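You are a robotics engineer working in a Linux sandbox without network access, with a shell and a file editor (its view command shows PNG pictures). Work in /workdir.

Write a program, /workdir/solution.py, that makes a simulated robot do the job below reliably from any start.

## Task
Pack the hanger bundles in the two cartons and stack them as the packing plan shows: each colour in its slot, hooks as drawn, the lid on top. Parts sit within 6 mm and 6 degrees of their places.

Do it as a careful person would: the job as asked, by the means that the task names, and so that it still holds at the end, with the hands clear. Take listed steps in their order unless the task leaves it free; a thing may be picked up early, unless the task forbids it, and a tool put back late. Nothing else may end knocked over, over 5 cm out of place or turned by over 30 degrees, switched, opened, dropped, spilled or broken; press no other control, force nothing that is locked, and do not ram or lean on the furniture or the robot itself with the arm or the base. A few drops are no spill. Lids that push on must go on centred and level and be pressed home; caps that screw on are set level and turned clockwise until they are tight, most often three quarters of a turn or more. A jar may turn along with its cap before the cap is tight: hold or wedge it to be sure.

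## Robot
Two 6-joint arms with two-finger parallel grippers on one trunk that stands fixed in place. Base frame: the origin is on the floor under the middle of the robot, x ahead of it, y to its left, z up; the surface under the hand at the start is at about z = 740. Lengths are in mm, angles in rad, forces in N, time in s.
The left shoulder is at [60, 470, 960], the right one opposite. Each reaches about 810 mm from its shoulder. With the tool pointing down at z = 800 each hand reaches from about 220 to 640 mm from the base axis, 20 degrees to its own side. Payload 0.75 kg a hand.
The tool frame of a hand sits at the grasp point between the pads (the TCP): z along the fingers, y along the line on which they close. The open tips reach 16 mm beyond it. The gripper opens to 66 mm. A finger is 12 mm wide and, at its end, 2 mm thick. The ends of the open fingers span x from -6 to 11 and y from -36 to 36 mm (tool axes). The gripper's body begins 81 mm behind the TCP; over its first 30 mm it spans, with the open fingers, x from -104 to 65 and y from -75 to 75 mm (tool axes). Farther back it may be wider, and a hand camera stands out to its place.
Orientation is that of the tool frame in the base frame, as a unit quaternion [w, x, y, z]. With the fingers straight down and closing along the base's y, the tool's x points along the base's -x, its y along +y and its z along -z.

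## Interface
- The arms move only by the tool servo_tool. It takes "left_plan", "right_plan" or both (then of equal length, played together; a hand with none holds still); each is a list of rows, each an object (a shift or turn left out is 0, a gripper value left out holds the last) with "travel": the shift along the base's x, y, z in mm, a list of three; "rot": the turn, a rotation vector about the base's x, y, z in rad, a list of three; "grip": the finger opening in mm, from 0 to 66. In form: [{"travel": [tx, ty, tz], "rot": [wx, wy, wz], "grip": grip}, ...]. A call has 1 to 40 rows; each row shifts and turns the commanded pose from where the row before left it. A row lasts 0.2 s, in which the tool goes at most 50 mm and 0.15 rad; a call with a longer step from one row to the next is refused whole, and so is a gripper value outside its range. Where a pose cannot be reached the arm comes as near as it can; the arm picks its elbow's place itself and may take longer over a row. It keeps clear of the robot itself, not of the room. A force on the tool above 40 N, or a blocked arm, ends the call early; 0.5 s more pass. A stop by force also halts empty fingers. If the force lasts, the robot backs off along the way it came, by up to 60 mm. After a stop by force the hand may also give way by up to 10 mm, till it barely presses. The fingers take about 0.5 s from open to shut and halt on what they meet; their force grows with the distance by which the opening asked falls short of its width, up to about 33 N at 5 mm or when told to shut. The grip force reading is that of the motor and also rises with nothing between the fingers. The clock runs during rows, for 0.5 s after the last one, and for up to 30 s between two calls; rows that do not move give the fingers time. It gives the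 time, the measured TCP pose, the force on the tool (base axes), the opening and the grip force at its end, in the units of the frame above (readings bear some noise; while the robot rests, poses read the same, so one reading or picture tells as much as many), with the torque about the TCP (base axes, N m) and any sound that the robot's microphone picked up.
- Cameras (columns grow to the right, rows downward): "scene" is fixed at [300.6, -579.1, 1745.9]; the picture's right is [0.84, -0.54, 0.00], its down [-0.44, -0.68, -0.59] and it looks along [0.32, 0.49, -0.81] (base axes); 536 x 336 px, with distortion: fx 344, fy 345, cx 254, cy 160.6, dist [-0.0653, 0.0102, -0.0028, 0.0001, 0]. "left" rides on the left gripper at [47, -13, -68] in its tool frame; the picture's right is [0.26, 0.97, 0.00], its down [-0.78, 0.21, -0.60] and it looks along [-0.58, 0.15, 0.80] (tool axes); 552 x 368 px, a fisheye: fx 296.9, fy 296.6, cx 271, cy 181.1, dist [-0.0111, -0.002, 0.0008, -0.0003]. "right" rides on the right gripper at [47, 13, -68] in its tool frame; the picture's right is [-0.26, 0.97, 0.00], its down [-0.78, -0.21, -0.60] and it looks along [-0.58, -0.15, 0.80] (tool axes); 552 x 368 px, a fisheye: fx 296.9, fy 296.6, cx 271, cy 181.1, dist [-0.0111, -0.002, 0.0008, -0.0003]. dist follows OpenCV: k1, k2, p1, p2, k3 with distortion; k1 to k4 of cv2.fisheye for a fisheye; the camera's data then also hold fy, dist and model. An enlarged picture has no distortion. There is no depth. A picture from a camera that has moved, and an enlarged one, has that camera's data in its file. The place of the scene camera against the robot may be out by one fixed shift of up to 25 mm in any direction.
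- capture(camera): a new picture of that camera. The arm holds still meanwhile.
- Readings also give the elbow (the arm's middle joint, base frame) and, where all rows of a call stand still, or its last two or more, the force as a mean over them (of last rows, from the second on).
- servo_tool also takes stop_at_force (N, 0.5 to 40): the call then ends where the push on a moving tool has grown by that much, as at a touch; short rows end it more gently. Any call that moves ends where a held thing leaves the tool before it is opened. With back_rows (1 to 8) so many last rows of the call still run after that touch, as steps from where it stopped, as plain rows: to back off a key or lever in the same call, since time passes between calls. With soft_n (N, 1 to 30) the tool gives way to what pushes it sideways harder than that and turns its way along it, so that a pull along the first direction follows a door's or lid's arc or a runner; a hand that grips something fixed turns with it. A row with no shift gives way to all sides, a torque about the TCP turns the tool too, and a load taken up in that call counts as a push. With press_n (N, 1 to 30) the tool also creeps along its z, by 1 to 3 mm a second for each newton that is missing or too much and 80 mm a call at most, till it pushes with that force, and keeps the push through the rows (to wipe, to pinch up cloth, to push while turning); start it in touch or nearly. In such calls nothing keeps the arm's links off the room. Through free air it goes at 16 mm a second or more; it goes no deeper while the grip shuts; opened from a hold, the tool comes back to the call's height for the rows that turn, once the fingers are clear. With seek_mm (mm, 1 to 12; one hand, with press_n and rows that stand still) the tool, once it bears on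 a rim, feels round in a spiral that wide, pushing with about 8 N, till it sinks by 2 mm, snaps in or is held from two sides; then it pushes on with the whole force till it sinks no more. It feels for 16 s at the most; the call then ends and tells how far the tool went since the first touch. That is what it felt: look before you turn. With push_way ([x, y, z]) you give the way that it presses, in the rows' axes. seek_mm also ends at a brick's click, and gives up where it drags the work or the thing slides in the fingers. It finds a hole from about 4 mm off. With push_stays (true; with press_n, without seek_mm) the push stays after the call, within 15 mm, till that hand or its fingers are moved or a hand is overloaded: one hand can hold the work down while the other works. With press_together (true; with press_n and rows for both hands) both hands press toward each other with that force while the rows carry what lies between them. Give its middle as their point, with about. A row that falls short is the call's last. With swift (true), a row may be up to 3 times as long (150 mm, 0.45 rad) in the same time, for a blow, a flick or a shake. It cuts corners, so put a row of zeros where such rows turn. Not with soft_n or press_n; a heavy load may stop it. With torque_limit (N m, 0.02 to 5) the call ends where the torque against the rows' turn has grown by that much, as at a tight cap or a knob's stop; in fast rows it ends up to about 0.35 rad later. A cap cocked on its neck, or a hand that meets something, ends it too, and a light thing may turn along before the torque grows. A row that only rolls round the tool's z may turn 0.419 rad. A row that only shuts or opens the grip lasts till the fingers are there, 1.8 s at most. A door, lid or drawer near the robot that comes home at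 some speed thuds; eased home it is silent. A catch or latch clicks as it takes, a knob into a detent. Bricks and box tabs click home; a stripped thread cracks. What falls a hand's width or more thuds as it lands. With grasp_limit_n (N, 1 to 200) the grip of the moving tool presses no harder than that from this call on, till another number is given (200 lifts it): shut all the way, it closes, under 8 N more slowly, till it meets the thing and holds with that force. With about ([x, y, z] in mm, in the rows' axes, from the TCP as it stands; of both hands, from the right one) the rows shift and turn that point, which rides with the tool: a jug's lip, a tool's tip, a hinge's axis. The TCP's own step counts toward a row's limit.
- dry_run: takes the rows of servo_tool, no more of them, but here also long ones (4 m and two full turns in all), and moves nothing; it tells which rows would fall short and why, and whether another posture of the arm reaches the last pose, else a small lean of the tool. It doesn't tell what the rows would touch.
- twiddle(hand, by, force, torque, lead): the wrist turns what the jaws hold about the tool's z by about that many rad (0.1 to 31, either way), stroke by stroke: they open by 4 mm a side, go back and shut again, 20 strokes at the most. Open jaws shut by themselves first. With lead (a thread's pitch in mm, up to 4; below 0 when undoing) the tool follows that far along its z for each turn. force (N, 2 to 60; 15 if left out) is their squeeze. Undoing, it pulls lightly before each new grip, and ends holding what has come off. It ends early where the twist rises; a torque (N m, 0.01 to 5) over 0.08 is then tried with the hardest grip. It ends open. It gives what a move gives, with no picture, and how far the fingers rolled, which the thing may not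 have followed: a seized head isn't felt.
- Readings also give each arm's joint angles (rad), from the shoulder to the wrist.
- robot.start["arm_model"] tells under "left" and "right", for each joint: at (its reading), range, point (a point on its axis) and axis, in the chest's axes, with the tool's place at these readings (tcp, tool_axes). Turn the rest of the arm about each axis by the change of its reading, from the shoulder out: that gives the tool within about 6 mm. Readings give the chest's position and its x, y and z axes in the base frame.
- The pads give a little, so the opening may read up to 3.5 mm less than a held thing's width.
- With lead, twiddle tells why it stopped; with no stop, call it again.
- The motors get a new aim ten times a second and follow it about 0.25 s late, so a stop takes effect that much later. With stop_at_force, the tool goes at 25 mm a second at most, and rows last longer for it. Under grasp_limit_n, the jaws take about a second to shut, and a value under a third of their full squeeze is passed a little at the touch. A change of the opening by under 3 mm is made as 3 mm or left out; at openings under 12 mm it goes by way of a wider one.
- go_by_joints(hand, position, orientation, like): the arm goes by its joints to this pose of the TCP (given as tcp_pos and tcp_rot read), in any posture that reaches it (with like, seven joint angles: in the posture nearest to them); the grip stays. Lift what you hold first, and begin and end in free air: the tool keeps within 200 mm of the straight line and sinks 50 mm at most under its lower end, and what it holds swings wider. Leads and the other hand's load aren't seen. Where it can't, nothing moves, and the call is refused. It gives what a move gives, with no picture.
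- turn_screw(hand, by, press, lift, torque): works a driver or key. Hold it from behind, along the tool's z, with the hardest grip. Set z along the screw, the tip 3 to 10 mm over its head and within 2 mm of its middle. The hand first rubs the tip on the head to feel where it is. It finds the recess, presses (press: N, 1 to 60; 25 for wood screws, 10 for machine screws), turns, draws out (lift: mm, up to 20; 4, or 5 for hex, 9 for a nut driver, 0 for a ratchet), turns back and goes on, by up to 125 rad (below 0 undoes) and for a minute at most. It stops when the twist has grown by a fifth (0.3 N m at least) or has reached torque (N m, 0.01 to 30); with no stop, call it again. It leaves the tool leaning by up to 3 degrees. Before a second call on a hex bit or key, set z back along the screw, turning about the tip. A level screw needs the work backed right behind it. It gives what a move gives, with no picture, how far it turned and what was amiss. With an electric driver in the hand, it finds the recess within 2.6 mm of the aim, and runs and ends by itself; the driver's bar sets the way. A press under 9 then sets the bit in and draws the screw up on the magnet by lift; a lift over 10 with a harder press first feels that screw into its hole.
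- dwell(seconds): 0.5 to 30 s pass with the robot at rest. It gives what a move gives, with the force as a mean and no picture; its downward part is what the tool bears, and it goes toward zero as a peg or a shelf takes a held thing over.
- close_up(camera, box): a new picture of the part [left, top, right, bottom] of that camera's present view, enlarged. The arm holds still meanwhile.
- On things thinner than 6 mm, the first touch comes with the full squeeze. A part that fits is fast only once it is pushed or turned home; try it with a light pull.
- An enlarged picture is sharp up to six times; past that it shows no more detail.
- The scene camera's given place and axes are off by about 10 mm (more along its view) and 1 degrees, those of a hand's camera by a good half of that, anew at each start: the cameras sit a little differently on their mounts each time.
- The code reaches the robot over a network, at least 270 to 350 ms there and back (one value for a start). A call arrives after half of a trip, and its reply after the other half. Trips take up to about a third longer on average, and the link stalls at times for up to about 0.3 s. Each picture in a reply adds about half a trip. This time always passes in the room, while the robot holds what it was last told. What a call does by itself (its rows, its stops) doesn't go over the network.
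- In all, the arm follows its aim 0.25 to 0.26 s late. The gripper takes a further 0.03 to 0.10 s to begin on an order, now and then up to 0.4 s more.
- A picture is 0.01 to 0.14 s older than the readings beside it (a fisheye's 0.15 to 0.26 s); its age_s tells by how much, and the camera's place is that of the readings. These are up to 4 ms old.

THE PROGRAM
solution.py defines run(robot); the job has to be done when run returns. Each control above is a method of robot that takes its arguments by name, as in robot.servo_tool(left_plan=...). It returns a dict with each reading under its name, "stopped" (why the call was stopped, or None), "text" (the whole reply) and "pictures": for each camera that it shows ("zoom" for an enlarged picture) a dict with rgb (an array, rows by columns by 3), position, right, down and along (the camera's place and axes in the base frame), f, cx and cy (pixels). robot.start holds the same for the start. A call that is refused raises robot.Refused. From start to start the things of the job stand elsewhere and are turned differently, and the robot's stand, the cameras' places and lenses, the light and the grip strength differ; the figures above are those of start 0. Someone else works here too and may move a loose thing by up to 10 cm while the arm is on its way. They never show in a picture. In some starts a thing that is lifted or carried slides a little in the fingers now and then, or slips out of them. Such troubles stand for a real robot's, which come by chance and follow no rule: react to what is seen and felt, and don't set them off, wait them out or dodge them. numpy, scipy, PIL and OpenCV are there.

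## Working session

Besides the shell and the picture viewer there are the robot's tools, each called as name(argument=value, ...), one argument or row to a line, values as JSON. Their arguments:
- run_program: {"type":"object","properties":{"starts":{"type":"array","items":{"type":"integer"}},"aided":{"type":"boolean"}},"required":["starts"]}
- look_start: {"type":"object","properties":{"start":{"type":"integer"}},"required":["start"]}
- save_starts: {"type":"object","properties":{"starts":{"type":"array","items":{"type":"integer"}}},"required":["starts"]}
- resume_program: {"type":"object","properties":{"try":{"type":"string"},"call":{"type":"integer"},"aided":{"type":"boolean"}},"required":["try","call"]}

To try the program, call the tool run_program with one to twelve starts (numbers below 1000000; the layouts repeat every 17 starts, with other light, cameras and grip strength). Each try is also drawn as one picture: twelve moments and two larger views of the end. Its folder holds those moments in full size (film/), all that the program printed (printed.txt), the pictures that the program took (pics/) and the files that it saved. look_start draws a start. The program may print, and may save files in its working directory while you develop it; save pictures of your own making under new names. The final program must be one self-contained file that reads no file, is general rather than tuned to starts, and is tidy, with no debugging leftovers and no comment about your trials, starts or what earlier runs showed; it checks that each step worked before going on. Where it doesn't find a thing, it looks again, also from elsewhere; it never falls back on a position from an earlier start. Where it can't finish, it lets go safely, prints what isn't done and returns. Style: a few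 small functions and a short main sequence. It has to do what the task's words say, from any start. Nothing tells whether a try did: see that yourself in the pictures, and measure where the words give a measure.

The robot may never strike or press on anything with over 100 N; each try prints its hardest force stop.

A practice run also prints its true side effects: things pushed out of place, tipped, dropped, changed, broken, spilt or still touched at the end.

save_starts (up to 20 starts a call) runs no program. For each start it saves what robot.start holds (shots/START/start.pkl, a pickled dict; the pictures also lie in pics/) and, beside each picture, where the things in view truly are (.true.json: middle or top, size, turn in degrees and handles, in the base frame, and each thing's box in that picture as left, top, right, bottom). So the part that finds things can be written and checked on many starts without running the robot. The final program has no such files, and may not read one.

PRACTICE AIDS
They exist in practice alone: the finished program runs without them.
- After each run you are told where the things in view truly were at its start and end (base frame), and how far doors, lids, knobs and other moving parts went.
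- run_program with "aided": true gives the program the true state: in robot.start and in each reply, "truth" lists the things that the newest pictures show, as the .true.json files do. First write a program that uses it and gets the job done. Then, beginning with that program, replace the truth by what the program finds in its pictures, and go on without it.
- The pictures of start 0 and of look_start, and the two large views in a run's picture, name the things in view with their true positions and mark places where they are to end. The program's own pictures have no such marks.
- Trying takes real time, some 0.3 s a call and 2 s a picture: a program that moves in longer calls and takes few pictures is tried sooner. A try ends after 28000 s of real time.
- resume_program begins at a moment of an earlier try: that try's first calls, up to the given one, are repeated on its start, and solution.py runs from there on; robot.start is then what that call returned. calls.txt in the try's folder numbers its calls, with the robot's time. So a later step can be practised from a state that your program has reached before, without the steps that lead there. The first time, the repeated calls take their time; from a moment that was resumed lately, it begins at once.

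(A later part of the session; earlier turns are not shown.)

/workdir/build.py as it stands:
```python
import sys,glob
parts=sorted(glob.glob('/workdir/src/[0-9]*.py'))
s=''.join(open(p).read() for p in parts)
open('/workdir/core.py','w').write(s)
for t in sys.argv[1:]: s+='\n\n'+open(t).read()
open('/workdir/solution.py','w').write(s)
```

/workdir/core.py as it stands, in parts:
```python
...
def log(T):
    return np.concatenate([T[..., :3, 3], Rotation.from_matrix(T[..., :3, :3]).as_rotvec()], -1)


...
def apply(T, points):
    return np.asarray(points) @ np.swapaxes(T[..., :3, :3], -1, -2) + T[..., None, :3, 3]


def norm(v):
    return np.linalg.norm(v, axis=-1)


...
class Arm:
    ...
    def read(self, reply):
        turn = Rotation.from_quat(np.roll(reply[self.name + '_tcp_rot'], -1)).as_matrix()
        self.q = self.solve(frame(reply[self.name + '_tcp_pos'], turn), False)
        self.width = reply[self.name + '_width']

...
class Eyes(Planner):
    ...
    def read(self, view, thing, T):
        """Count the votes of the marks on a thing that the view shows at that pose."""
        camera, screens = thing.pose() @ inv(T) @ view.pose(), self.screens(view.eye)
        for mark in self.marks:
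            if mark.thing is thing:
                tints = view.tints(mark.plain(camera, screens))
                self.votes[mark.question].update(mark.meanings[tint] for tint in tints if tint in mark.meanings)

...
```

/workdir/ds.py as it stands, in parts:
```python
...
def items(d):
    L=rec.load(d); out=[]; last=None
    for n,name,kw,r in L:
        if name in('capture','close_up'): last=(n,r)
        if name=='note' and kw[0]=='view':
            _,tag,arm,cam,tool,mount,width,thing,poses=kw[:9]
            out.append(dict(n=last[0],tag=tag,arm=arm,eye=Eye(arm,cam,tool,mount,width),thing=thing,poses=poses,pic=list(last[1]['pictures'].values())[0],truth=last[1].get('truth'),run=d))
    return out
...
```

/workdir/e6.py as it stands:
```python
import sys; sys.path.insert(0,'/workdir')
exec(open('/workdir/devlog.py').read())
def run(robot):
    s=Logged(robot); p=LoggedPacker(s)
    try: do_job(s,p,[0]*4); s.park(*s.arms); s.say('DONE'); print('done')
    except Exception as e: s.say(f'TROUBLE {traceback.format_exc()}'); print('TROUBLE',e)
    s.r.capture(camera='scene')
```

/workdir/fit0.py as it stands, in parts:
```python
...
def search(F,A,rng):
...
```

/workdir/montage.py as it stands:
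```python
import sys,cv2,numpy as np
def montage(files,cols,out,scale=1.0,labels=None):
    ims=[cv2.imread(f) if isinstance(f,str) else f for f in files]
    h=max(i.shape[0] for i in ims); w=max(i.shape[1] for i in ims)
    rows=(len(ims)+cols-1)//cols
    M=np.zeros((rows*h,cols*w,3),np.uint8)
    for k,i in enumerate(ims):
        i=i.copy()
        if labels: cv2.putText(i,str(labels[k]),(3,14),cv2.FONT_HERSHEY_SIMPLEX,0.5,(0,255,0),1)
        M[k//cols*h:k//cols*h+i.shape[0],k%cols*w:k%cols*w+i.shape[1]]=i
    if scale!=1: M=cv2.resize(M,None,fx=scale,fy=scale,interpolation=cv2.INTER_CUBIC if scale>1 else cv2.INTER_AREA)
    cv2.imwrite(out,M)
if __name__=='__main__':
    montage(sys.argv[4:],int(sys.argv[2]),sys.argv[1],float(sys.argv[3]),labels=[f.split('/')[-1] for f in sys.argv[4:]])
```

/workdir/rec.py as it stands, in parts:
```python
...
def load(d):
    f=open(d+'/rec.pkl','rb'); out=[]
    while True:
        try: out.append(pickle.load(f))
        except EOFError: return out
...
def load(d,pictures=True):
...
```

```bash
cd /workdir && grep -E "bundle: |carton: |lid: |!!" runs/022_start46/log.txt | sed 's/ at \[.*-> / /; s/  */ /g; s/ aside 0//; s/ roll 0//' | cut -c1-175
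```

```text
 77 185 lower carton: left tilt 0 GOAL [325. 64. 740. -90.]
 99 226 blue bundle: right tilt 35 GOAL [399. 65. 791. -90.] aside -24
116 262 !! STANDS19 from [3.1 0.7 7.4] to [-5.6 4.9 14.3 0.7 1.4 -0.5] w 13.2 f [3.4, 1.6, 12.9] err [1.6 -0.8 2.3] yaw 0.3 tilt 0/1.5 low 807/803
116 262 !! NOT IN 82/59 84/94 91/95
131 291 !! SLID !44/82(w13.1) 92/93 !22/2(w12.8) err [0.4 0.3 0.3] yaw 0.1 tilt 1/0.1 low 791/791
131 291 !! NOT IN
146 321 !! SLID 81/83 93/95 !39/55 err [-8.6 1.4 2.7] yaw -1.6 tilt 10/0.3 low 775/794
146 321 !! NOT IN
147 325 !!! ASIDE the blue bundle does not go in err [-9.1 1.8 2.7] yaw -1.8 tilt 10/1.1 low 886/903
166 368 !! SLID 71/57 90/94 !79/-23 err [0.7 -0.1 0.9] yaw -1.0 tilt 0/0.3 low 744/743
166 368 !! NOT IN
172 382 over |r -low 0.16/74!! v[12.4] |l +blu 0.60/133 v[1.5]
178 388 !! SLID 92/96 !76/-30 err [2.4 0.3 1.3] yaw -0.9 tilt 4/0.2 low 792/800
178 388 !! NOT IN
184 403 over |r -low 0.18/72!!! v[12.4] |l -low 0.00/0!!!! +blu 0.58/100 v[1.7]
201 428 !!! RECOVER the blue bundle does not go in widths [66.0, 0.0]
202 430 !!! lose lower carton
205 434 blue bundle: right tilt 35 GOAL [404. 79. 791. -90.] aside -49
212 447 !! SLID !81/16 err [-1.1 0.2 0.9] yaw 0.1 tilt 1/0.5 low 883/882
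237 491 blue bundle: right tilt 35 GOAL [379. 79. 791. -90.] aside -24
256 522 !! SHOVED
264 539 !!! ASIDE the blue bundle has slid in the fingers err [-0.4 -0.4 2.4] yaw 0.4 tilt 9/8.4 low 894/900
267 547 !! SLID 89/92 !62/-49(w13.0) err [1.4 2.7 3.0] yaw -1.0 tilt 2/0.3 low 893/891
280 574 !! SLID 96/94 !87/42 err [1.7 0.3 1.2] yaw -1.2 tilt 0/0.1 low 744/743
280 574 !! NOT IN
295 606 !! SLID 90/91 97/96 !81/-42 err [1.4 -0.4 0.8] yaw -1.5 tilt 0/0.3 low 744/744
295 606 !! NOT IN
310 637 !! SLID 91/89 93/93 !47/-56 err [1.9 -0.0 -1.3] yaw -1.6 tilt 0/0.2 low 744/746
310 637 !! NOT IN
327 675 !! SLID !57/-20 81/93 !81/47 err [1.4 -0.0 -0.4] yaw -0.9 tilt 1/0.7 low 744/745
327 675 !! NOT IN
341 704 !! SLID 87/73 80/95 !66/-53 err [-2.4 0.2 0.1] yaw -0.5 tilt 2/0.4 low 744/744
341 704 !! NOT IN
361 742 !!! RECOVER the blue bundle has slid in the fingers widths [66.0, 0.0]
362 744 blue bundle: right tilt 35 GOAL [381. 86. 791. -89.] aside -24
372 759 !! SLID 83/64 !-35/-56(w12.9) err [2.8 1.1 3.0] yaw -1.4 tilt 2/0.1 low 910/910
384 786 !! STANDS19 from [3.3 2.8 7.5] to [-6.2 5.0 16.3 0.9 1.7 -0.5] w 12.8 f [6.1, 6.4, 16.0] err [2.3 -0.3 0.3] yaw -0.4 tilt 0/1.8 low 807/805
384 786 !! NOT IN 91/91
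399 818 !! STANDS19 from [2.7 2.9 7.4] to [-1.4 2.9 5.8 0.4 0.6 0.1] w 13.0 f [1.9, -2.4, 7.5] err [-4.9 1.1 1.9] yaw -0.9 tilt 8/0.7 low 780/796
399 818 !! NOT IN 78/87 90/97
407 833 !!! ASIDE the blue bundle has slid in the fingers err [-0.2 -0.0 1.0] yaw -0.3 tilt 10/10.3 low 890/897
423 865 !!! RECOVER the blue bundle has slid in the fingers widths [66.0, 0.0]
424 867 blue bundle: right tilt 35 GOAL [384. 95. 791. -88.] aside -49
450 913 pink bundle: right tilt 35 GOAL [360. 94. 791. -89.] aside -24
474 952 white bundle: right tilt 35 GOAL [335. 94. 791. -88.]
481 963 !! SLID !79/-10 err [0.5 0.3 1.0] yaw 0.2 tilt 1/0.6 low 809/808
508 1012 white bundle: right tilt 35 GOAL [311. 93. 791. -88.]
531 1050 gold bundle: right tilt 28 GOAL [287. 93. 791. -88.]
551 1093 !! STANDS19 from [0.8 1.2 4.2] to [-3.2 3.3 12.0 0.4 0.9 -0.4] w 13.2 f [1.1, -3.6, 13.2] err [-0.7 -0.4 2.6] yaw -0.0 tilt 2/1.0 low 801/802
551 1093 !! NOT IN 89/88 66/84 82/97
572 1132 gold bundle: right tilt 28 GOAL [262. 93. 791. -88.]
594 1167 upper carton: right tilt 32 GOAL [335. 95. 883. -89.]
621 1215 white bundle: left tilt 35 GOAL [409. 96. 935. -89.]
648 1268 blue bundle: left tilt 28 GOAL [385. 95. 935. -88.]
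671 1310 gold bundle: left tilt 28 GOAL [360. 95. 935. -89.]
678 1322 !! SLID !91/44 err [-0.6 -0.1 0.9] yaw -0.2 tilt 0/0.4 low 886/885
694 1357 !! SLID 82/61 85/72 !2/-22(w12.9) err [1.9 -0.4 4.2] yaw 0.8 tilt 6/0.6 low 931/939
694 1357 !! NOT IN
709 1390 !! STANDS19 from [0.2 0.7 6.5] to [-1.0 3.0 8.8 0.7 -0.8 0.7] w 12.9 f [-1.5, 6.6, 12.3] err [1.4 -0.8 0.9] yaw 1.1 tilt 5/1.1 low 933/942
709 1390 !! NOT IN 80/66 84/90
723 1422 !! STANDS19 from [1.0 0.7 5.9] to [-3.1 4.7 7.0 0.7 -0.5 0.9] w 12.8 f [-1.3, 7.5, 11.9] err [2.6 -0.9 2.9] yaw 0.9 tilt 6/0.9 low 931/941
723 1422 !! NOT IN !48/-31 89/80
724 1424 !!! ASIDE the gold bundle does not go in err [1.4 -0.4 2.1] yaw 0.5 tilt 3/0.6 low 1042/1047
737 1451 !! STANDS19 from [5.4 5.6 6.3] to [11.8 -6.4 41.0 -1.4 -1.1 0.6] w 12.3 f [-6.1, 17.6, 31.1] err [-3.9 2.1 2.8] yaw 1.2 tilt 6/1.8 low 772/780
737 1451 !! NOT IN !26/-52 70/88
758 1482 !!! RECOVER the gold bundle does not go in widths [0.0, 66.0]
759 1484 gold bundle: left tilt 28 GOAL [361. 93. 935. -89.]
783 1524 gold bundle: left tilt 20 GOAL [337. 93. 935. -89.]
793 1548 !! SLID 60/72 !42/83 err [0.1 -0.5 0.3] yaw -0.7 tilt 0/0.4 low 1054/1055
805 1576 !! STANDS19 from [1.0 1.4 5.1] to [0.1 2.3 12.1 1.2 -1.1 0.5] w 13.7 f [4.9, -3.3, 10.5] err [1.4 0.6 1.6] yaw 1.2 tilt 3/1.6 low 942/945
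805 1576 !! NOT IN 85/91
820 1608 !! STANDS19 from [0.1 1.8 3.6] to [-1.1 4.4 6.2 0.7 -0.6 0.7] w 13.0 f [3.9, 2.7, 16.1] err [2.0 -0.4 5.6] yaw 1.1 tilt 4/1.1 low 937/940
820 1608 !! NOT IN 79/62 91/95
841 1648 pink bundle: left tilt 20 GOAL [313. 91. 935. -89.]
850 1664 !! SLID 94/93 !68/-72 err [-2.8 1.6 1.3] yaw 0.5 tilt 3/0.3 low 1052/1055
870 1702 pink bundle: left tilt 20 GOAL [288. 91. 935. -89.]
879 1719 !! SLID 96/86 !-6/53(w12.8) err [-0.4 -0.3 5.1] yaw 0.2 tilt 3/0.5 low 1054/1054
900 1760 white bundle: left tilt 20 GOAL [264. 90. 935. -89.]
925 1802 lid: left tilt 20 GOAL [ 337. 92. 1013. 91.]
```

```bash
cd /workdir && for s in 47 50; do echo == $s; grep -E "bundle: |carton: |lid: |!!" runs/022_start$s/log.txt | sed 's/ at \[.*-> / /; s/  */ /g; s/ aside 0//; s/ roll 0//' | grep -v "NOT IN$" | uniq -f2 | cut -c1-165; done
```

```text
== 47
 51 146 lower carton: right tilt 18 GOAL [380. 4. 740. -90.]
 70 178 blue bundle: right tilt 28 GOAL [454. 4. 791. -90.] aside -49
 77 190 !! SLID !83/20 err [1.2 0.8 0.3] yaw -0.5 tilt 1/0.6 low 887/887
 85 209 over |r -low 0.07/8! v[12.7 3.6] |l -low 0.20/69!! +blu 0.74/164 v[1.4 6.2] |l -low 0.25/89!!! +blu 0.65/130 v[1.0 10.8]
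 85 209 !!! ASIDE the lower carton is not seen where it should be err [1.6 0.1 0.4] yaw -0.4 tilt 1/0.8 low 907/907
101 247 !! SLID 89/94 82/86 89/96 !94/32 err [-0.1 0.5 -0.5] yaw -1.2 tilt 1/0.4 low 744/745
123 291 !!! RECOVER the lower carton is not seen where it should be widths [65.9, 0.0]
124 293 !!! lose lower carton
127 297 blue bundle: right tilt 41 GOAL [520. -4. 791. -90.] aside -49
144 342 !! SLID 97/92 66/79 83/96 !65/49(w13.9) err [-8.8 1.3 3.4] yaw -1.9 tilt 11/0.4 low 772/792
152 361 over |r -low 0.17/48! v[12.9 3.6] |l -low 0.32/123!! +blu 0.69/135 v[2.8 6.2] |l -low 0.20/139!!! +blu 0.59/111 v[1.1 10.8]
152 361 !!! ASIDE the lower carton is not seen where it should be err [0.4 -0.2 2.2] yaw -1.8 tilt 10/11.2 low 895/902
169 405 !! SLID 90/83 85/74 96/93 !88/14 err [-0.4 0.8 0.3] yaw -1.4 tilt 0/0.2 low 744/744
184 443 !! SLID 93/77 91/94 !78/-16 err [-1.1 -0.5 -0.2] yaw -0.5 tilt 1/0.5 low 744/744
199 482 !! SLID 89/88 90/94 !83/-52 err [-0.5 0.1 0.3] yaw -0.9 tilt 0/0.5 low 744/744
221 536 !!! RECOVER the lower carton is not seen where it should be widths [65.9, 0.0]
222 538 blue bundle: right tilt 46 GOAL [523. 9. 789. -90.] aside -49
248 584 blue bundle: right tilt 35 GOAL [498. 10. 791. -90.] aside -49
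273 634 pink bundle: right tilt 35 GOAL [474. 9. 791. -90.] aside -49
300 681 white bundle: right tilt 28 GOAL [449. 10. 791. -90.] aside -49
323 722 white bundle: right tilt 28 GOAL [425. 9. 791. -90.] aside -24
331 735 !! SLID !91/41 unlisted?
352 776 gold bundle: right tilt 28 GOAL [401. 9. 791. -90.]
379 825 gold bundle: right tilt 20 GOAL [376. 9. 791. -90.]
386 836 !! SLID !90/19 err [0.5 0.3 0.8] yaw 0.4 tilt 1/0.3 low 810/810
409 886 upper carton: right tilt 32 stop [ 682. -336. 740. 91.]
435 927 upper carton: right tilt 32 stop [ 724. -376. 740. -178.]
457 960 upper carton: right tilt 18 GOAL [449. 10. 883. -90.]
484 1016 !! no way for white bundle
484 1016 !! no way for pink bundle
484 1016 !! no way for gold bundle
484 1016 !! no way for white bundle
484 1016 !! no way for blue bundle
484 1016 !! no way for white bundle
484 1016 !! no way for pink bundle
484 1016 !!! RECOVER no way to move the white bundle widths [65.9, 25.4]
484 1016 !! no way for white bundle
484 1016 !! no way for pink bundle
484 1016 !! no way for gold bundle
484 1016 !! no way for white bundle
484 1016 !! no way for blue bundle
484 1016 !! no way for white bundle
484 1016 !! no way for pink bundle
484 1016 !!! RECOVER no way to move the white bundle widths [65.9, 25.4]
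484 1016 !! no way for white bundle
484 1016 !! no way for pink bundle
484 1016 !! no way for gold bundle
484 1016 !! no way for white bundle
484 1016 !! no way for blue bundle
484 1016 !! no way for white bundle
484 1016 !! no way for pink bundle
484 1016 !!! RECOVER no way to move the white bundle widths [65.9, 25.4]
484 1016 !! no way for white bundle
484 1016 !! no way for pink bundle
484 1016 !! no way for gold bundle
484 1016 !! no way for white bundle
484 1016 !! no way for blue bundle
484 1016 !! no way for white bundle
484 1016 !! no way for pink bundle
484 1016 !!! RECOVER no way to move the white bundle widths [65.9, 25.4]
484 1016 !! no way for white bundle
484 1016 !! no way for pink bundle
484 1016 !! no way for gold bundle
484 1016 !! no way for white bundle
484 1016 !! no way for blue bundle
484 1016 !! no way for white bundle
484 1016 !! no way for pink bundle
484 1016 !!! RECOVER no way to move the white bundle widths [65.9, 25.4]
484 1016 !! no way for white bundle
484 1016 !! no way for pink bundle
484 1016 !! no way for gold bundle
484 1016 !! no way for white bundle
484 1016 !! no way for blue bundle
484 1016 !! no way for white bundle
484 1016 !! no way for pink bundle
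484 1016 !!! RECOVER no way to move the white bundle widths [65.9, 25.4]
484 1016 !! no way for white bundle
484 1016 !! no way for pink bundle
484 1016 !! no way for gold bundle
484 1016 !! no way for white bundle
484 1016 !! no way for blue bundle
484 1016 !! no way for white bundle
484 1016 !! no way for pink bundle
484 1016 !!! RECOVER no way to move the white bundle widths [65.9, 25.4]
484 1016 !! no way for white bundle
484 1016 !! no way for pink bundle
484 1016 !! no way for gold bundle
484 1016 !! no way for white bundle
484 1016 !! no way for blue bundle
484 1016 !! no way for white bundle
484 1016 !! no way for pink bundle
484 1016 !!! RECOVER no way to move the white bundle widths [65.9, 25.4]
484 1016 !! no way for white bundle
484 1016 !! no way for pink bundle
484 1016 !! no way for gold bundle
484 1016 !! no way for white bundle
484 1016 !! no way for blue bundle
484 1016 !! no way for white bundle
484 1016 !! no way for pink bundle
484 1016 !!! RECOVER no way to move the white bundle widths [65.9, 25.4]
484 1016 !! no way for white bundle
484 1016 !! no way for pink bundle
484 1016 !! no way for gold bundle
484 1016 !! no way for white bundle
484 1016 !! no way for blue bundle
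484 1016 !! no way for white bundle
484 1016 !! no way for pink bundle
484 1016 !!! RECOVER no way to move the white bundle widths [65.9, 25.4]
== 50
 14 39 |l +car 1.00/39 +car 0.98/299 -lid 0.05/9!! +pac 1.00/43 +rac 0.58/49 +rac 0.60/464
 18 50 |l +car 0.69/235 +car 0.96/217 -lid 0.02/2!!! +rac 0.62/395
 18 50 !!! lose lid
 63 156 lower carton: left tilt 0 GOAL [357. 59. 740. -90.]
 81 187 blue bundle: right tilt 35 GOAL [431. 58. 791. -90.] aside -49
 98 220 !! SLID 85/93 89/94 !11/75(w13.0) err [5.2 -0.4 2.7] yaw 0.3 tilt 2/0.2 low 813/815
126 269 blue bundle: right tilt 35 GOAL [407. 56. 791. -91.]
153 311 pink bundle: right tilt 28 GOAL [382. 56. 791. -91.] aside -24
163 327 !! SLID !85/30 err [0.5 -0.3 0.6] yaw 0.0 tilt 0/0.3 low 886/886
179 361 !! STANDS19 from [1.7 1.6 7.4] to [-5.2 3.7 12.9 0.9 1.4 0.0] w 13.0 f [3.8, 3.2, 13.0] err [3.6 0.1 3.8] yaw -1.1 tilt 2/1.7 low 807/802
179 361 !! NOT IN 86/97 87/98
192 390 !! STANDS19 from [3.0 1.7 7.1] to [-0.9 2.8 5.9 0.4 0.6 -0.2] w 13.0 f [0.8, -1.5, 8.0] err [-4.7 1.4 2.0] yaw -0.8 tilt 8/0.8 low 780/796
192 390 !! NOT IN !47/-43(w13.0) 98/96
200 406 !!! ASIDE the pink bundle has slid in the fingers err [2.0 1.3 -0.3] yaw -1.0 tilt 8/8.8 low 892/900
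214 429 !! SLID 63/51 92/95 95/97 !84/-40 err [1.9 -0.6 0.9] yaw 0.3 tilt 0/0.1 low 744/744
238 473 !!! RECOVER the pink bundle has slid in the fingers widths [65.6, 0.0]
239 475 pink bundle: right tilt 35 GOAL [384. 62. 791. -90.]
246 485 !! SLID !71/41 err [2.6 -1.5 -0.0] yaw 0.4 tilt 0/0.3 low 887/887
270 532 white bundle: right tilt 28 GOAL [360. 62. 791. -90.] aside -24
295 571 white bundle: right tilt 28 GOAL [335. 63. 791. -90.]
302 583 !! SLID !86/26 unlisted?
317 613 !! SLID 92/95 91/98 !88/43 err [0.9 24.1 -36.4] yaw -0.2 tilt 0/0.4 low 753/789
340 661 gold bundle: right tilt 20 GOAL [311. 64. 791. -90.] aside -24
362 706 gold bundle: right tilt 20 GOAL [287. 65. 792. -91.]
369 717 !! SLID !28/76(w14.9) err [-1.1 -0.6 -3.5] yaw -0.6 tilt 0/0.5 low 804/808
382 744 !!! ASIDE the gold bundle has slid in the fingers err [0.0 0.0 -0.7] yaw -0.2 tilt 1/2.5 low 903/902
392 763 !! SLID 81/94 80/96 94/99 !82/-7 err [-0.8 -0.6 0.6] yaw 0.3 tilt 0/0.6 low 744/744
406 793 !! SLID 90/57 92/95 !85/-30 err [1.6 -0.1 1.4] yaw 0.1 tilt 0/0.4 low 744/743
425 829 !!! RECOVER the gold bundle has slid in the fingers widths [65.6, 0.0]
426 831 gold bundle: right tilt 20 GOAL [286. 63. 791. -90.]
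436 846 !! SLID 94/94 !15/31(w12.7) err [-1.4 0.3 5.3] yaw -0.4 tilt 1/0.1 low 913/910
451 879 !! STANDS19 from [1.3 1.0 4.1] to [-1.9 6.6 9.3 0.6 0.9 -0.4] w 12.7 f [5.1, -1.5, 11.1] err [-1.2 -3.6 4.5] yaw 0.9 tilt 4/1.1 low 797/799
451 879 !! NOT IN 92/96
477 921 upper carton: right tilt 45 GOAL [360. 63. 883. -90.]
509 975 white bundle: left tilt 35 GOAL [433. 63. 935. -90.] aside -49
517 993 !! SLID !-37/-50(w13.0) err [-5.2 -3.1 2.3] yaw -1.4 tilt 4/0.6 low 881/886
540 1041 blue bundle: left tilt 35 GOAL [409. 62. 935. -91.] aside -24
547 1055 !! SLID !11/-58(w13.0) err [-4.7 2.3 2.8] yaw 0.5 tilt 2/0.7 low 883/884
563 1093 !! STANDS19 from [2.5 2.5 7.1] to [-2.4 3.9 7.2 -0.0 -0.7 1.0] w 13.0 f [4.8, 2.0, 14.8] err [3.4 -1.1 1.5] yaw 0.8 tilt 6/0.8 low 931/941
563 1093 !! NOT IN 94/90 93/94
584 1132 gold bundle: left tilt 35 GOAL [385. 62. 935. -91.]
591 1145 !! SLID !84/48 err [-0.9 0.1 -0.8] yaw 0.4 tilt 0/0.6 low 885/886
606 1180 !! SLID 82/53 84/67 !-3/59(w13.0) err [2.6 0.9 4.6] yaw 2.0 tilt 6/0.6 low 932/939
624 1223 !! STANDS19 from [0.4 0.9 6.4] to [0.3 4.6 8.2 0.6 -0.7 1.0] w 13.0 f [3.5, 1.5, 17.6] err [1.6 -0.3 3.6] yaw 0.8 tilt 4/1.0 low 936/942
624 1223 !! NOT IN !83/44 82/68
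634 1246 !!! ASIDE the gold bundle has slid in the fingers err [-0.9 -0.3 2.5] yaw -0.3 tilt 3/3.4 low 1039/1041
651 1278 !!! RECOVER the gold bundle has slid in the fingers widths [0.0, 65.6]
652 1280 gold bundle: left tilt 35 GOAL [385. 61. 935. -91.]
676 1317 gold bundle: left tilt 28 GOAL [361. 61. 935. -90.] aside -24
683 1332 !! SLID !73/14 err [1.1 -0.7 -0.1] yaw -0.4 tilt 0/0.6 low 884/884
700 1376 !! STANDS19 from [1.3 2.4 2.8] to [0.7 3.4 7.4 0.6 -0.7 0.3] w 13.2 f [1.2, 3.1, 12.1] err [1.0 0.3 4.5] yaw 1.4 tilt 4/1.0 low 938/941
700 1376 !! NOT IN !54/49 85/81
722 1416 pink bundle: left tilt 28 GOAL [337. 61. 935. -91.]
730 1430 !! SLID !89/45 err [-0.1 1.1 0.2] yaw -0.2 tilt 0/0.7 low 808/809
753 1475 pink bundle: left tilt 28 GOAL [313. 61. 935. -91.]
762 1493 !! SLID 87/64 !38/69(w13.2) err [-1.2 0.0 2.4] yaw -0.5 tilt 0/0.6 low 1057/1054
781 1535 white bundle: left tilt 20 GOAL [288. 62. 935. -91.]
788 1547 !! SLID !86/23 err [-0.7 1.9 0.0] yaw -0.1 tilt 0/0.6 low 808/808
810 1594 lid: left tilt 22 roll 9 GOAL [ 360. 61. 1013. 90.]
```

```bash
cd /workdir && export OMP_NUM_THREADS=1 && cat rec.py | head -50; python3 - <<'E'
import rec
L=rec.load('runs/022_start47')
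for n,name,kw,r in L:
    if 50<=n<=90 and isinstance(r,dict) and 'truth' in r:
        y=[t for t in r['truth'] if 'yellow' in t['name']]
        print(n,name,round(r['clock'],1),r['right_tcp_pos'],r['right_width'],y and (y[0]['centre'],y[0]['yaw']))
        if n==77: print([t for t in r['truth'] if 'blue' in t['name']][0])
E
```

```text
"""dev only: record / replay the robot"""
import pickle,copy,glob,numpy as np,cv2,time
def strip(r):
    r=dict(r); r['pictures']={k:{a:b for a,b in v.items() if a!='rgb'} for k,v in r.get('pictures',{}).items()}; r.pop('text',None); return r
class Recorder:
    def __init__(s,robot):
        s.r=robot; s.start=robot.start; s.Refused=robot.Refused; s.f=open('rec.pkl','wb'); s.n=0; s.last=robot.start; s.clock=0; s.put('start',{},robot.start)
    def put(s,name,kw,r):
        x=strip(r)
        if r.get('stopped') or 'sound' in r.get('text','').lower() or 'heard' in r.get('text','').lower(): x['text']=r.get('text')
        pickle.dump((s.n,name,kw,x),s.f); s.f.flush()
    def note(s,*a): pickle.dump((s.n,'note',a,None),s.f); s.f.flush()
    def __getattr__(s,name):
        def call(**kw):
            s.n+=1
            r=getattr(s.r,name)(**kw); s.put(name,kw,r); s.last=r; s.clock=r.get('clock',s.clock); return r
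        return call
def load(d):
    f=open(d+'/rec.pkl','rb'); out=[]
    while True:
        try: out.append(pickle.load(f))
        except EOFError: return out
def fill(d,n,r):
    r=dict(r); r['pictures']={k:dict(v,rgb=cv2.imread(f'{d}/pics/{n:03d}_{k}.png')[...,::-1].copy()) for k,v in r['pictures'].items()}; return r
def load(d,pictures=True):
    f=open(d+'/rec.pkl','rb'); out=[]
    while True:
        try: out.append(pickle.load(f))
        except Exception: break
    files=[p for p in sorted(glob.glob(d+'/pics/*.png'),key=lambda p:int(p.split('/')[-1].split('_')[0])) if '/000_' not in p]
    for n,name,kw,r in out:
        for k,v in (r or {}).get('pictures',{}).items():
            v['file']=f'{d}/pics/000_{k}.png' if name=='start' else files.pop(0)
            assert v['file'].endswith(k+'.png'),(v['file'],k)
    return out
def pic(v): return dict(v,rgb=cv2.imread(v['file'])[...,::-1].copy())
50 servo_tool 145.9 [391.3, -319.9, 960.4] 65.9 ([583.0, -12.0, 816.0], -174.0)Traceback (most recent call last):
  File "<stdin>", line 6, in <module>
KeyError: 'clock'
```

```bash
cd /workdir && export OMP_NUM_THREADS=1 && python3 - <<'E'
import rec
for d,a,b in(('runs/022_start47',62,86),):
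  L=rec.load(d)
  for n,name,kw,r in L:
    if a<=n<=b and isinstance(r,dict) and 'truth' in r and name=='servo_tool':
        y=[t for t in r['truth'] if 'yellow' in t['name']]
        print(n,round(r['clock'],1),r['right_tcp_pos'],r['right_width'],y and (y[0]['centre'],y[0]['yaw']))
        if n==76: print([t for t in r['truth'] if 'blue' in t['name']][0])
# all disturbances
import glob,numpy as np
for d in sorted(glob.glob('runs/01[4-9]_*')+glob.glob('runs/02*')):
    try: L=rec.load(d)
    except Exception as e: continue
    last={}
    for n,name,kw,r in L:
        if isinstance(r,dict) and 'truth' in r and 'left_width' in r:
            held=any(2<r[k+'_width']<16 for k in('left','right'))
            for t in r['truth']:
                if 'carton' in t['name'] or 'holder' in t['name'] and 0:
                    c=np.array(t['centre']); o=last.get(t['name'])
                    if o and np.linalg.norm(c-o[0])>14 and abs(c[2]-o[0][2])<2 and abs(c[2]-(765 if 'lid' in t['name'] else 816))<2 and np.linalg.norm(c-o[0])<120 and r['clock']-o[2]<60: print(d[5:],o[1],n,round(r['clock']),t['name'][:10],o[0][:2],c[:2],'L',r['left_tcp_pos'],r['left_width'],'R',r['right_tcp_pos'],r['right_width'])
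                    last[t['name']]=c,n,r['clock']
E
```

```text
62 169.1 [371.1, -136.8, 907.6] 4.4 ([380.0, 2.0, 845.0], -90.0)
65 171.7 [370.9, -137.3, 908.9] 4.4 ([380.0, 3.0, 849.0], -90.0)
66 173.0 [369.8, -137.3, 888.7] 4.4 ([379.0, 2.0, 827.0], -90.0)
67 174.5 [370.2, -137.6, 877.6] 4.4 ([380.0, 2.0, 816.0], -90.0)
68 175.8 [369.8, -137.2, 876.2] 26.5 ([380.0, 2.0, 816.0], -90.0)
69 177.7 [391.2, -139.3, 941.6] 26.5 ([380.0, 2.0, 816.0], -90.0)
71 182.1 [469.7, -360.2, 914.0] 26.5 ([447.0, -8.0, 816.0], -90.0)
72 184.1 [466.7, -338.9, 871.8] 26.5 ([447.0, -8.0, 816.0], -90.0)
73 185.4 [466.1, -332.4, 860.6] 19.3 ([447.0, -8.0, 816.0], -90.0)
74 186.8 [466.0, -332.5, 859.8] 13.4 ([447.0, -8.0, 816.0], -90.0)
76 190.2 [465.1, -332.4, 1002.1] 13.4 ([447.0, -8.0, 816.0], -90.0)
{'name': 'blue hanger bundle', 'centre': [353.0, -341.0, 808.0], 'size': [260.0, 17.0, 127.0], 'yaw': -84.0, 'tilt': 0, 'foot_top_z': [744.0, 871.0]}
78 194.1 [407.2, -3.3, 1021.8] 13.4 ([447.0, -8.0, 816.0], -90.0)
81 199.3 [407.8, -2.2, 1022.6] 13.4 ([447.0, -8.0, 816.0], -90.0)
83 204.1 [408.2, -1.6, 1022.6] 13.4 ([447.0, -8.0, 816.0], -90.0)
85 208.7 [408.4, -1.3, 1022.5] 13.4 ([447.0, -8.0, 816.0], -90.0)
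86 210.0 [408.2, -1.0, 1025.4] 13.4 ([447.0, -8.0, 816.0], -90.0)
014_start21 369 370 565 carton lid [704. 407.] [671. 495.] L [702.3, 392.8, 786.6] 36.3 R [264.4, -541.4, 1096.8] 24.5
014_start22 30 31 63 yellow ban [484. -94.] [559. -89.] L [270.9, 537.0, 1098.0] 66.0 R [446.7, -179.9, 942.4] 29.9
014_start22 31 34 65 yellow ban [559. -89.] [574. -87.] L [270.8, 536.9, 1098.0] 66.0 R [447.1, -179.3, 942.4] 29.9
016_start31 444 447 766 carton lid [644. 109.] [655.  56.] L [625.1, 136.7, 825.2] 36.1 R [262.8, -544.8, 1102.3] 65.5
016_start31 447 450 768 carton lid [655.  56.] [661.  22.] L [625.8, 136.2, 825.3] 32.9 R [262.8, -544.8, 1102.3] 65.5
016_start33 53 54 157 yellow ban [517.  75.] [480. 121.] L [379.7, 58.7, 942.3] 30.0 R [269.3, -539.5, 1098.4] 65.9
016_start33 54 57 159 yellow ban [480. 121.] [455. 153.] L [380.3, 56.7, 942.5] 26.0 R [268.9, -539.5, 1098.2] 65.9
017_start35 409 411 899 green band [ 609. -369.] [ 613. -434.] L [261.4, 545.5, 1095.7] 66.1 R [515.6, -346.4, 929.5] 30.5
018_start12 42 44 122 green band [ 668. -238.] [ 648. -306.] L [262.6, 539.2, 1098.8] 66.0 R [556.9, -83.2, 1019.7] 66.0
018_start23 56 58 151 yellow ban [537. 116.] [562.  72.] L [402.5, 152.8, 942.6] 30.0 R [270.9, -546.7, 1093.1] 66.1
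018_start36 279 280 508 green band [ 752. -280.] [ 709. -259.] L [267.3, 536.9, 1099.7] 65.5 R [616.3, -242.0, 935.9] 30.1
022_start45 81 83 205 yellow ban [497.  29.] [540. -59.] L [265.0, 546.6, 1106.0] 65.9 R [360.0, 49.5, 943.4] 30.0
022_start47 69 71 182 yellow ban [380.   2.] [447.  -8.] L [268.1, 538.1, 1102.3] 65.9 R [469.7, -360.2, 914.0] 26.5
```

```bash
cd /workdir && export OMP_NUM_THREADS=1 && cat > t59.py <<'E'
import re,glob,sys,numpy as np
np.set_printoptions(precision=2,suppress=True,linewidth=200)
rows=[]
num=lambda s:np.array(s.split(),float)
for d in sorted(glob.glob('runs/02[1-9]_*')):
    L=open(d+'/log.txt').read().split('\n'); goal=False; fresh=True; cy=None; e=0
    for i,l in enumerate(L):
        if re.search(r'^ *\d+ +\d+ [a-z]',l) and '->' in l: goal='bundle' in l and 'GOAL' in l; fresh=True; tilt=int(l.split('tilt ')[1].split()[0]); arm=l.split(': ')[1].split()[0]; first=True
        if 'ASIDE' in l: goal=False
        if m:=re.search(r'TRIAL sway (\S+) err (\S+)',l): e=float(m[2])
        if re.search(r'(blue|pink|gold|white)\s+moved',l): fresh=False
        if m:=re.search(r'(upper|lower) moved .* err \[(.*?)\] yaw (\S+)',l): cy=float(m[3]); ce=num(m[2])
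        if m:=re.search(r'over w (\S+) err \[(.*?)\] yaw (\S+) tilt (\d+)/(\S+) low (\d+)/(\d+)',l): o=m
        elif 'over w' in l: o=None
        if (m:=re.search(r'wiggled\((.*?),?\) to \[(.*?)\] f \[(.*?)\] (.*)',l)) and goal and o:
            k=re.search(r'(down19|STANDS19) from \[(.*?)\] to \[(.*?)\] w (\S+) f \[(.*?)\](.*)',L[i+1]); tr=lambda s:re.search(r'err \[(.*?)\] yaw (\S+) tilt (\d+)/(\S+) low (\d+)/(\d+)',s)
            if k and tr(k[6]):
                b=tr(k[6]); bad=k[1][0]=='S' or (int(b[5])-int(b[6]))-(int(o[6])-int(o[7]))<-4
                rows.append((d,int(L[i+1].split()[0]),arm,tilt,fresh,e,bad,float(o[3])-cy,num(o[2])[1]-ce[1],num(o[2])[2]-ce[2],float(o[1]),num(m[2])[5],int(o[4]),float(o[5]),first))
            e=0; first=False
for fresh in (1,0):
  for bad in (0,1):
    for run in('021','022'):
      R=[r for r in rows if r[4]==fresh and r[6]==bad and r[5]==0 and run in r[0]]
      if R:
        A=np.array([r[7:12] for r in R]); print('fresh',fresh,'bad',bad,run,len(R),'rms yaw,y,z',np.sqrt((A[:,:3]**2).mean(0)),'mean',A[:,:4].mean(0),'armyaw rms',A[:,4].std().round(2))
for r in rows:
    if r[6] and r[5]==0: print(r[0][5:],*r[1:5],*np.round(r[7:],1))
E
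python3 t59.py
```

```text
fresh 1 bad 0 021 82 rms yaw,y,z [0.47 0.71 0.8 ] mean [ 0.06 -0.24  0.41 13.67] armyaw rms 0.18
fresh 1 bad 0 022 74 rms yaw,y,z [0.62 0.79 0.66] mean [-0.15  0.05  0.22 13.68] armyaw rms 0.19
fresh 1 bad 1 021 3 rms yaw,y,z [0.53 0.24 0.94] mean [-0.03 -0.1   0.6  13.8 ] armyaw rms 0.17
fresh 1 bad 1 022 6 rms yaw,y,z [0.52 0.49 0.48] mean [-0.18  0.12  0.33 13.85] armyaw rms 0.2
fresh 0 bad 0 021 73 rms yaw,y,z [0.72 0.55 1.75] mean [ 0.36 -0.07  1.4  13.26] armyaw rms 0.2
fresh 0 bad 0 022 42 rms yaw,y,z [0.83 1.07 1.6 ] mean [-0.1   0.06  0.78 13.25] armyaw rms 0.18
fresh 0 bad 1 021 20 rms yaw,y,z [1.24 1.02 1.23] mean [ 0.79  0.07  0.49 13.09] armyaw rms 0.21
fresh 0 bad 1 022 20 rms yaw,y,z [1.44 1.19 1.12] mean [ 0.35  0.69 -0.25 13.23] armyaw rms 0.25
021_start38 1216 left 41 False 0.7 0.7 -0.8 13.0 0.3 2.0 3.2 0.0
021_start38 1629 left 35 False 1.4 1.0 -0.5 12.9 -0.1 1.0 3.1 0.0
021_start38 1657 left 35 False 1.2 -1.0 1.9 12.8 -0.0 2.0 0.4 0.0
021_start38 1970 left 35 False 1.9 0.1 0.1 12.8 -0.2 2.0 0.4 0.0
021_start38 1983 left 35 False 1.7 1.0 -1.0 12.8 0.2 3.0 6.1 0.0
021_start38 2068 left 35 False 1.7 1.3 -0.8 12.9 -0.1 1.0 3.4 0.0
021_start38 2086 left 35 False 1.6 0.6 -0.2 12.9 0.1 2.0 3.3 0.0
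021_start38 2353 left 35 False 0.7 1.2 1.1 13.8 0.2 2.0 0.4 0.0
021_start40 175 right 46 False 0.9 -0.2 0.6 13.6 -0.0 7.0 6.8 0.0
021_start40 232 right 46 False 0.7 -0.3 1.0 13.2 0.2 1.0 0.6 0.0
021_start40 247 right 46 False 1.5 -0.7 0.4 13.1 -0.2 2.0 1.9 0.0
021_start40 264 right 46 False 1.0 -0.9 0.4 13.1 0.1 1.0 0.8 0.0
021_start40 326 right 41 True -0.7 0.0 1.6 13.8 -0.1 1.0 0.2 0.0
021_start40 513 right 46 False 0.5 0.4 1.2 13.0 0.2 1.0 0.4 0.0
021_start40 781 right 35 False 0.0 0.6 1.8 13.7 -0.5 1.0 0.3 0.0
021_start40 1830 left 28 False -1.3 -2.9 -1.1 13.1 0.3 1.0 3.3 0.0
021_start41 686 right 28 True 0.0 -0.4 -0.1 13.7 0.2 0.0 0.2 0.0
021_start43 350 right 28 False -1.0 0.6 3.4 12.7 -0.3 1.0 0.2 0.0
021_start43 384 right 28 False -1.2 0.5 1.3 12.7 -0.0 3.0 2.8 0.0
021_start43 846 right 20 False 0.6 -1.0 1.4 13.9 -0.1 1.0 1.5 0.0
021_start43 1482 left 41 True 0.6 0.1 0.3 13.9 0.3 0.0 0.2 1.0
021_start43 1843 left 35 False 1.3 1.1 -0.3 13.0 -0.2 4.0 2.3 1.0
021_start43 1983 left 35 False 1.9 -0.7 -0.1 12.9 0.1 3.0 1.9 0.0
022_start45 172 right 28 True 0.3 0.3 0.5 14.0 0.3 1.0 0.5 1.0
022_start45 566 left 28 False 0.7 1.0 -0.7 13.2 0.4 4.0 2.4 1.0
022_start46 116 right 35 True 0.2 0.1 0.9 13.7 0.1 1.0 0.3 1.0
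022_start46 145 right 35 False -0.9 0.7 0.0 12.8 -0.2 1.0 1.4 0.0
022_start46 253 right 35 True 0.0 -0.5 0.4 13.5 -0.1 0.0 0.1 1.0
022_start46 384 right 35 False -1.6 0.4 0.1 12.9 0.3 2.0 0.8 1.0
022_start46 399 right 35 False -1.4 0.9 -1.4 12.9 -0.4 1.0 1.4 0.0
022_start46 551 right 28 True -1.2 0.6 0.1 13.8 -0.2 0.0 0.4 1.0
022_start46 693 left 28 False 0.7 0.5 -0.1 13.4 0.1 1.0 1.2 1.0
022_start46 709 left 28 False 2.0 1.5 0.0 12.8 0.3 4.0 5.6 0.0
022_start46 723 left 28 False 1.5 0.9 0.5 12.8 0.1 4.0 4.6 0.0
022_start46 805 left 20 False 1.0 0.9 0.2 13.8 0.1 0.0 1.6 1.0
022_start46 820 left 20 False 2.2 0.4 0.2 13.7 0.1 1.0 2.6 0.0
022_start47 143 right 41 True -0.2 0.7 -0.2 14.3 -0.2 1.0 0.2 1.0
022_start48 403 left 35 False 0.0 -0.3 2.2 13.0 0.1 1.0 0.9 1.0
022_start49 447 left 28 False -0.8 2.6 -0.3 13.0 0.3 1.0 1.1 1.0
022_start50 179 right 28 False -0.2 0.7 0.1 13.8 0.2 1.0 1.4 1.0
022_start50 192 right 28 False -1.2 1.4 -0.6 13.0 -0.3 2.0 1.4 0.0
022_start50 451 right 20 False 0.6 -0.8 1.8 12.7 0.0 1.0 1.2 1.0
022_start50 563 left 35 False 1.6 0.9 -0.7 13.0 0.2 2.0 0.8 1.0
022_start50 605 left 35 False 2.0 0.5 -0.8 13.8 0.2 1.0 1.5 1.0
022_start50 624 left 35 False 1.6 1.1 -0.2 13.0 0.1 5.0 5.7 0.0
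022_start50 700 left 28 False 2.1 0.6 -0.4 13.8 0.2 1.0 2.0 1.0
022_start58 128 right 35 True -0.2 -0.5 0.3 13.8 0.2 0.0 0.7 1.0
022_start58 1002 right 35 False -0.2 -2.2 -3.1 13.4 0.3 1.0 2.4 0.0
022_start58 1051 right 35 False -2.6 2.0 -1.7 13.8 -0.6 1.0 0.7 1.0
```

```bash
cd /workdir && export OMP_NUM_THREADS=1 && cat > t60.py <<'E'
"""dataset of watcher views of held bundles"""
import sys,glob,pickle,rec
from core import *
out=[]
for d in sorted(glob.glob('runs/02[12]_*')):
    L=rec.load(d); calls={n:(name,r) for n,name,kw,r in L if name!='note'}; grip=None; first=None; group=0; lastn=-9
    for n,name,kw,r in L:
        if name=='note' and kw[0]=='grip':
            grip=kw
        if name=='servo_tool' and any(len(v)==1 and v[0].get('grip')==0 for k,v in kw.items() if k.endswith('plan')): first=None
        if name=='note' and kw[0]=='grip' and first is None: first=kw
        if name=='note' and kw[0]=='view' and kw[1]=='over' and grip:
            _,tag,eye,cam,tool,mount,width,subj,things,gauge=kw
            R=calls[n][1]; holder=grip[2]
            if not 10<R[holder+'_width']<16 or 'bundle' not in things[subj][0]: continue
            if eye==holder: group+=1; htool=tool; hq=R[holder+'_tcp_pos']; hcam=cam; hpic=list(R['pictures'].values())[0]; continue
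            col=things[subj][0].split()[0]; T=things[subj][1]
            c=apply(gauge@T,[(0,0,63.5)])[0]; tr=[t for t in R['truth'] if col in t['name'] and norm(np.array(t['centre'])-c)<20]
            ct=[t for t in R['truth'] if 'banded' in t['name']]
            if tr: out.append(dict(d=d,n=n,group=(d,group),eye=eye,holder=holder,cam=cam,mount=mount,width=width,htool=htool,creep=np.array(R[holder+'_tcp_pos'])-hq,hold=grip[4],hold0=first[4],w=R[holder+'_width'],w0=first[5],col=col,T=T,gauge=gauge,truth=tr[0],ct=ct,things=things,subj=subj,pic=list(R['pictures'].values())[0],hcam=hcam,hpic=hpic))
pickle.dump(out,open('/tmp/watch.pkl','wb')); print(len(out),Counter(o['eye'] for o in out))
E
python3 build.py e6.py; python3 t60.py; cat dbg.py | head -30
```

```text
from core import *
import pickle,time,os,sys
from montage import montage
np.set_printoptions(precision=2,suppress=True,linewidth=190)
def tw(v): return np.r_[v[:3],v[3:]/DEG]
def draw(view,fits,k=1,mask=False):
    im=cv2.resize(view.picture['rgb'][...,::-1],None,fx=k,fy=k,interpolation=cv2.INTER_CUBIC)
    if mask:
        cs,_=cv2.findContours(cv2.resize(view.covered,None,fx=k,fy=k),cv2.RETR_LIST,cv2.CHAIN_APPROX_SIMPLE); cv2.drawContours(im,cs,-1,(255,0,255),1)
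    for f in fits:
        if len(f.edges)==0: continue
        u,n,_=trace(view,f.edges,f.pose); d=nearest_steps(view,f.edges,u,n,2)
        for p,e in zip(u,d): cv2.circle(im,tuple(np.round((p+.5)*k-.5).astype(int)),1,(0,255,0) if abs(e)<.9 else (0,0,255),-1)
    return im
def tpose(t): return pose(t['centre'][0],t['centre'][1],t['centre'][2]-t['size'][2]/2,t['yaw']*DEG)
def xyz(T): return np.r_[T[:3,3],Rotation.from_matrix(T[:3,:3]).as_euler('ZYX',degrees=True)]
import rec
def calibrated(d,verbose=False):
    """aided recording -> survey, list of (n, view, truth)"""
    L=rec.load(d)
    class R: start=L[0][3]
    arms={h:Arm(R,h) for h in ('left','right')}; cam=SceneCamera(R.start['pictures']['scene']); S=Survey(list(arms.values())+[cam]); last=R.start; B={}; out=[]
    for n,name,kw,r in L:
        if name=='servo_tool': last=r
        if name not in ('capture','close_up'): continue
        h=kw['camera']; a=arms.get(h,cam)
        if h in arms: a.read(last)
        v=View(rec.pic(list(r['pictures'].values())[0]),a); v.width=getattr(a,'width',0); v.n=n; v.truth=r['truth']; out.append(v)
        if h in arms:
            if a.width>40 and name=='capture': sight_fingers(S,v); S.solve()Traceback (most recent call last):
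  File "/workdir/t60.py", line 15, in <module>
    if not 10<R[holder+'_width']<16 or 'bundle' not in things[subj][0]: continue
              ~^^^^^^^^^^^^^^^^^
KeyError: 'right_width'
```

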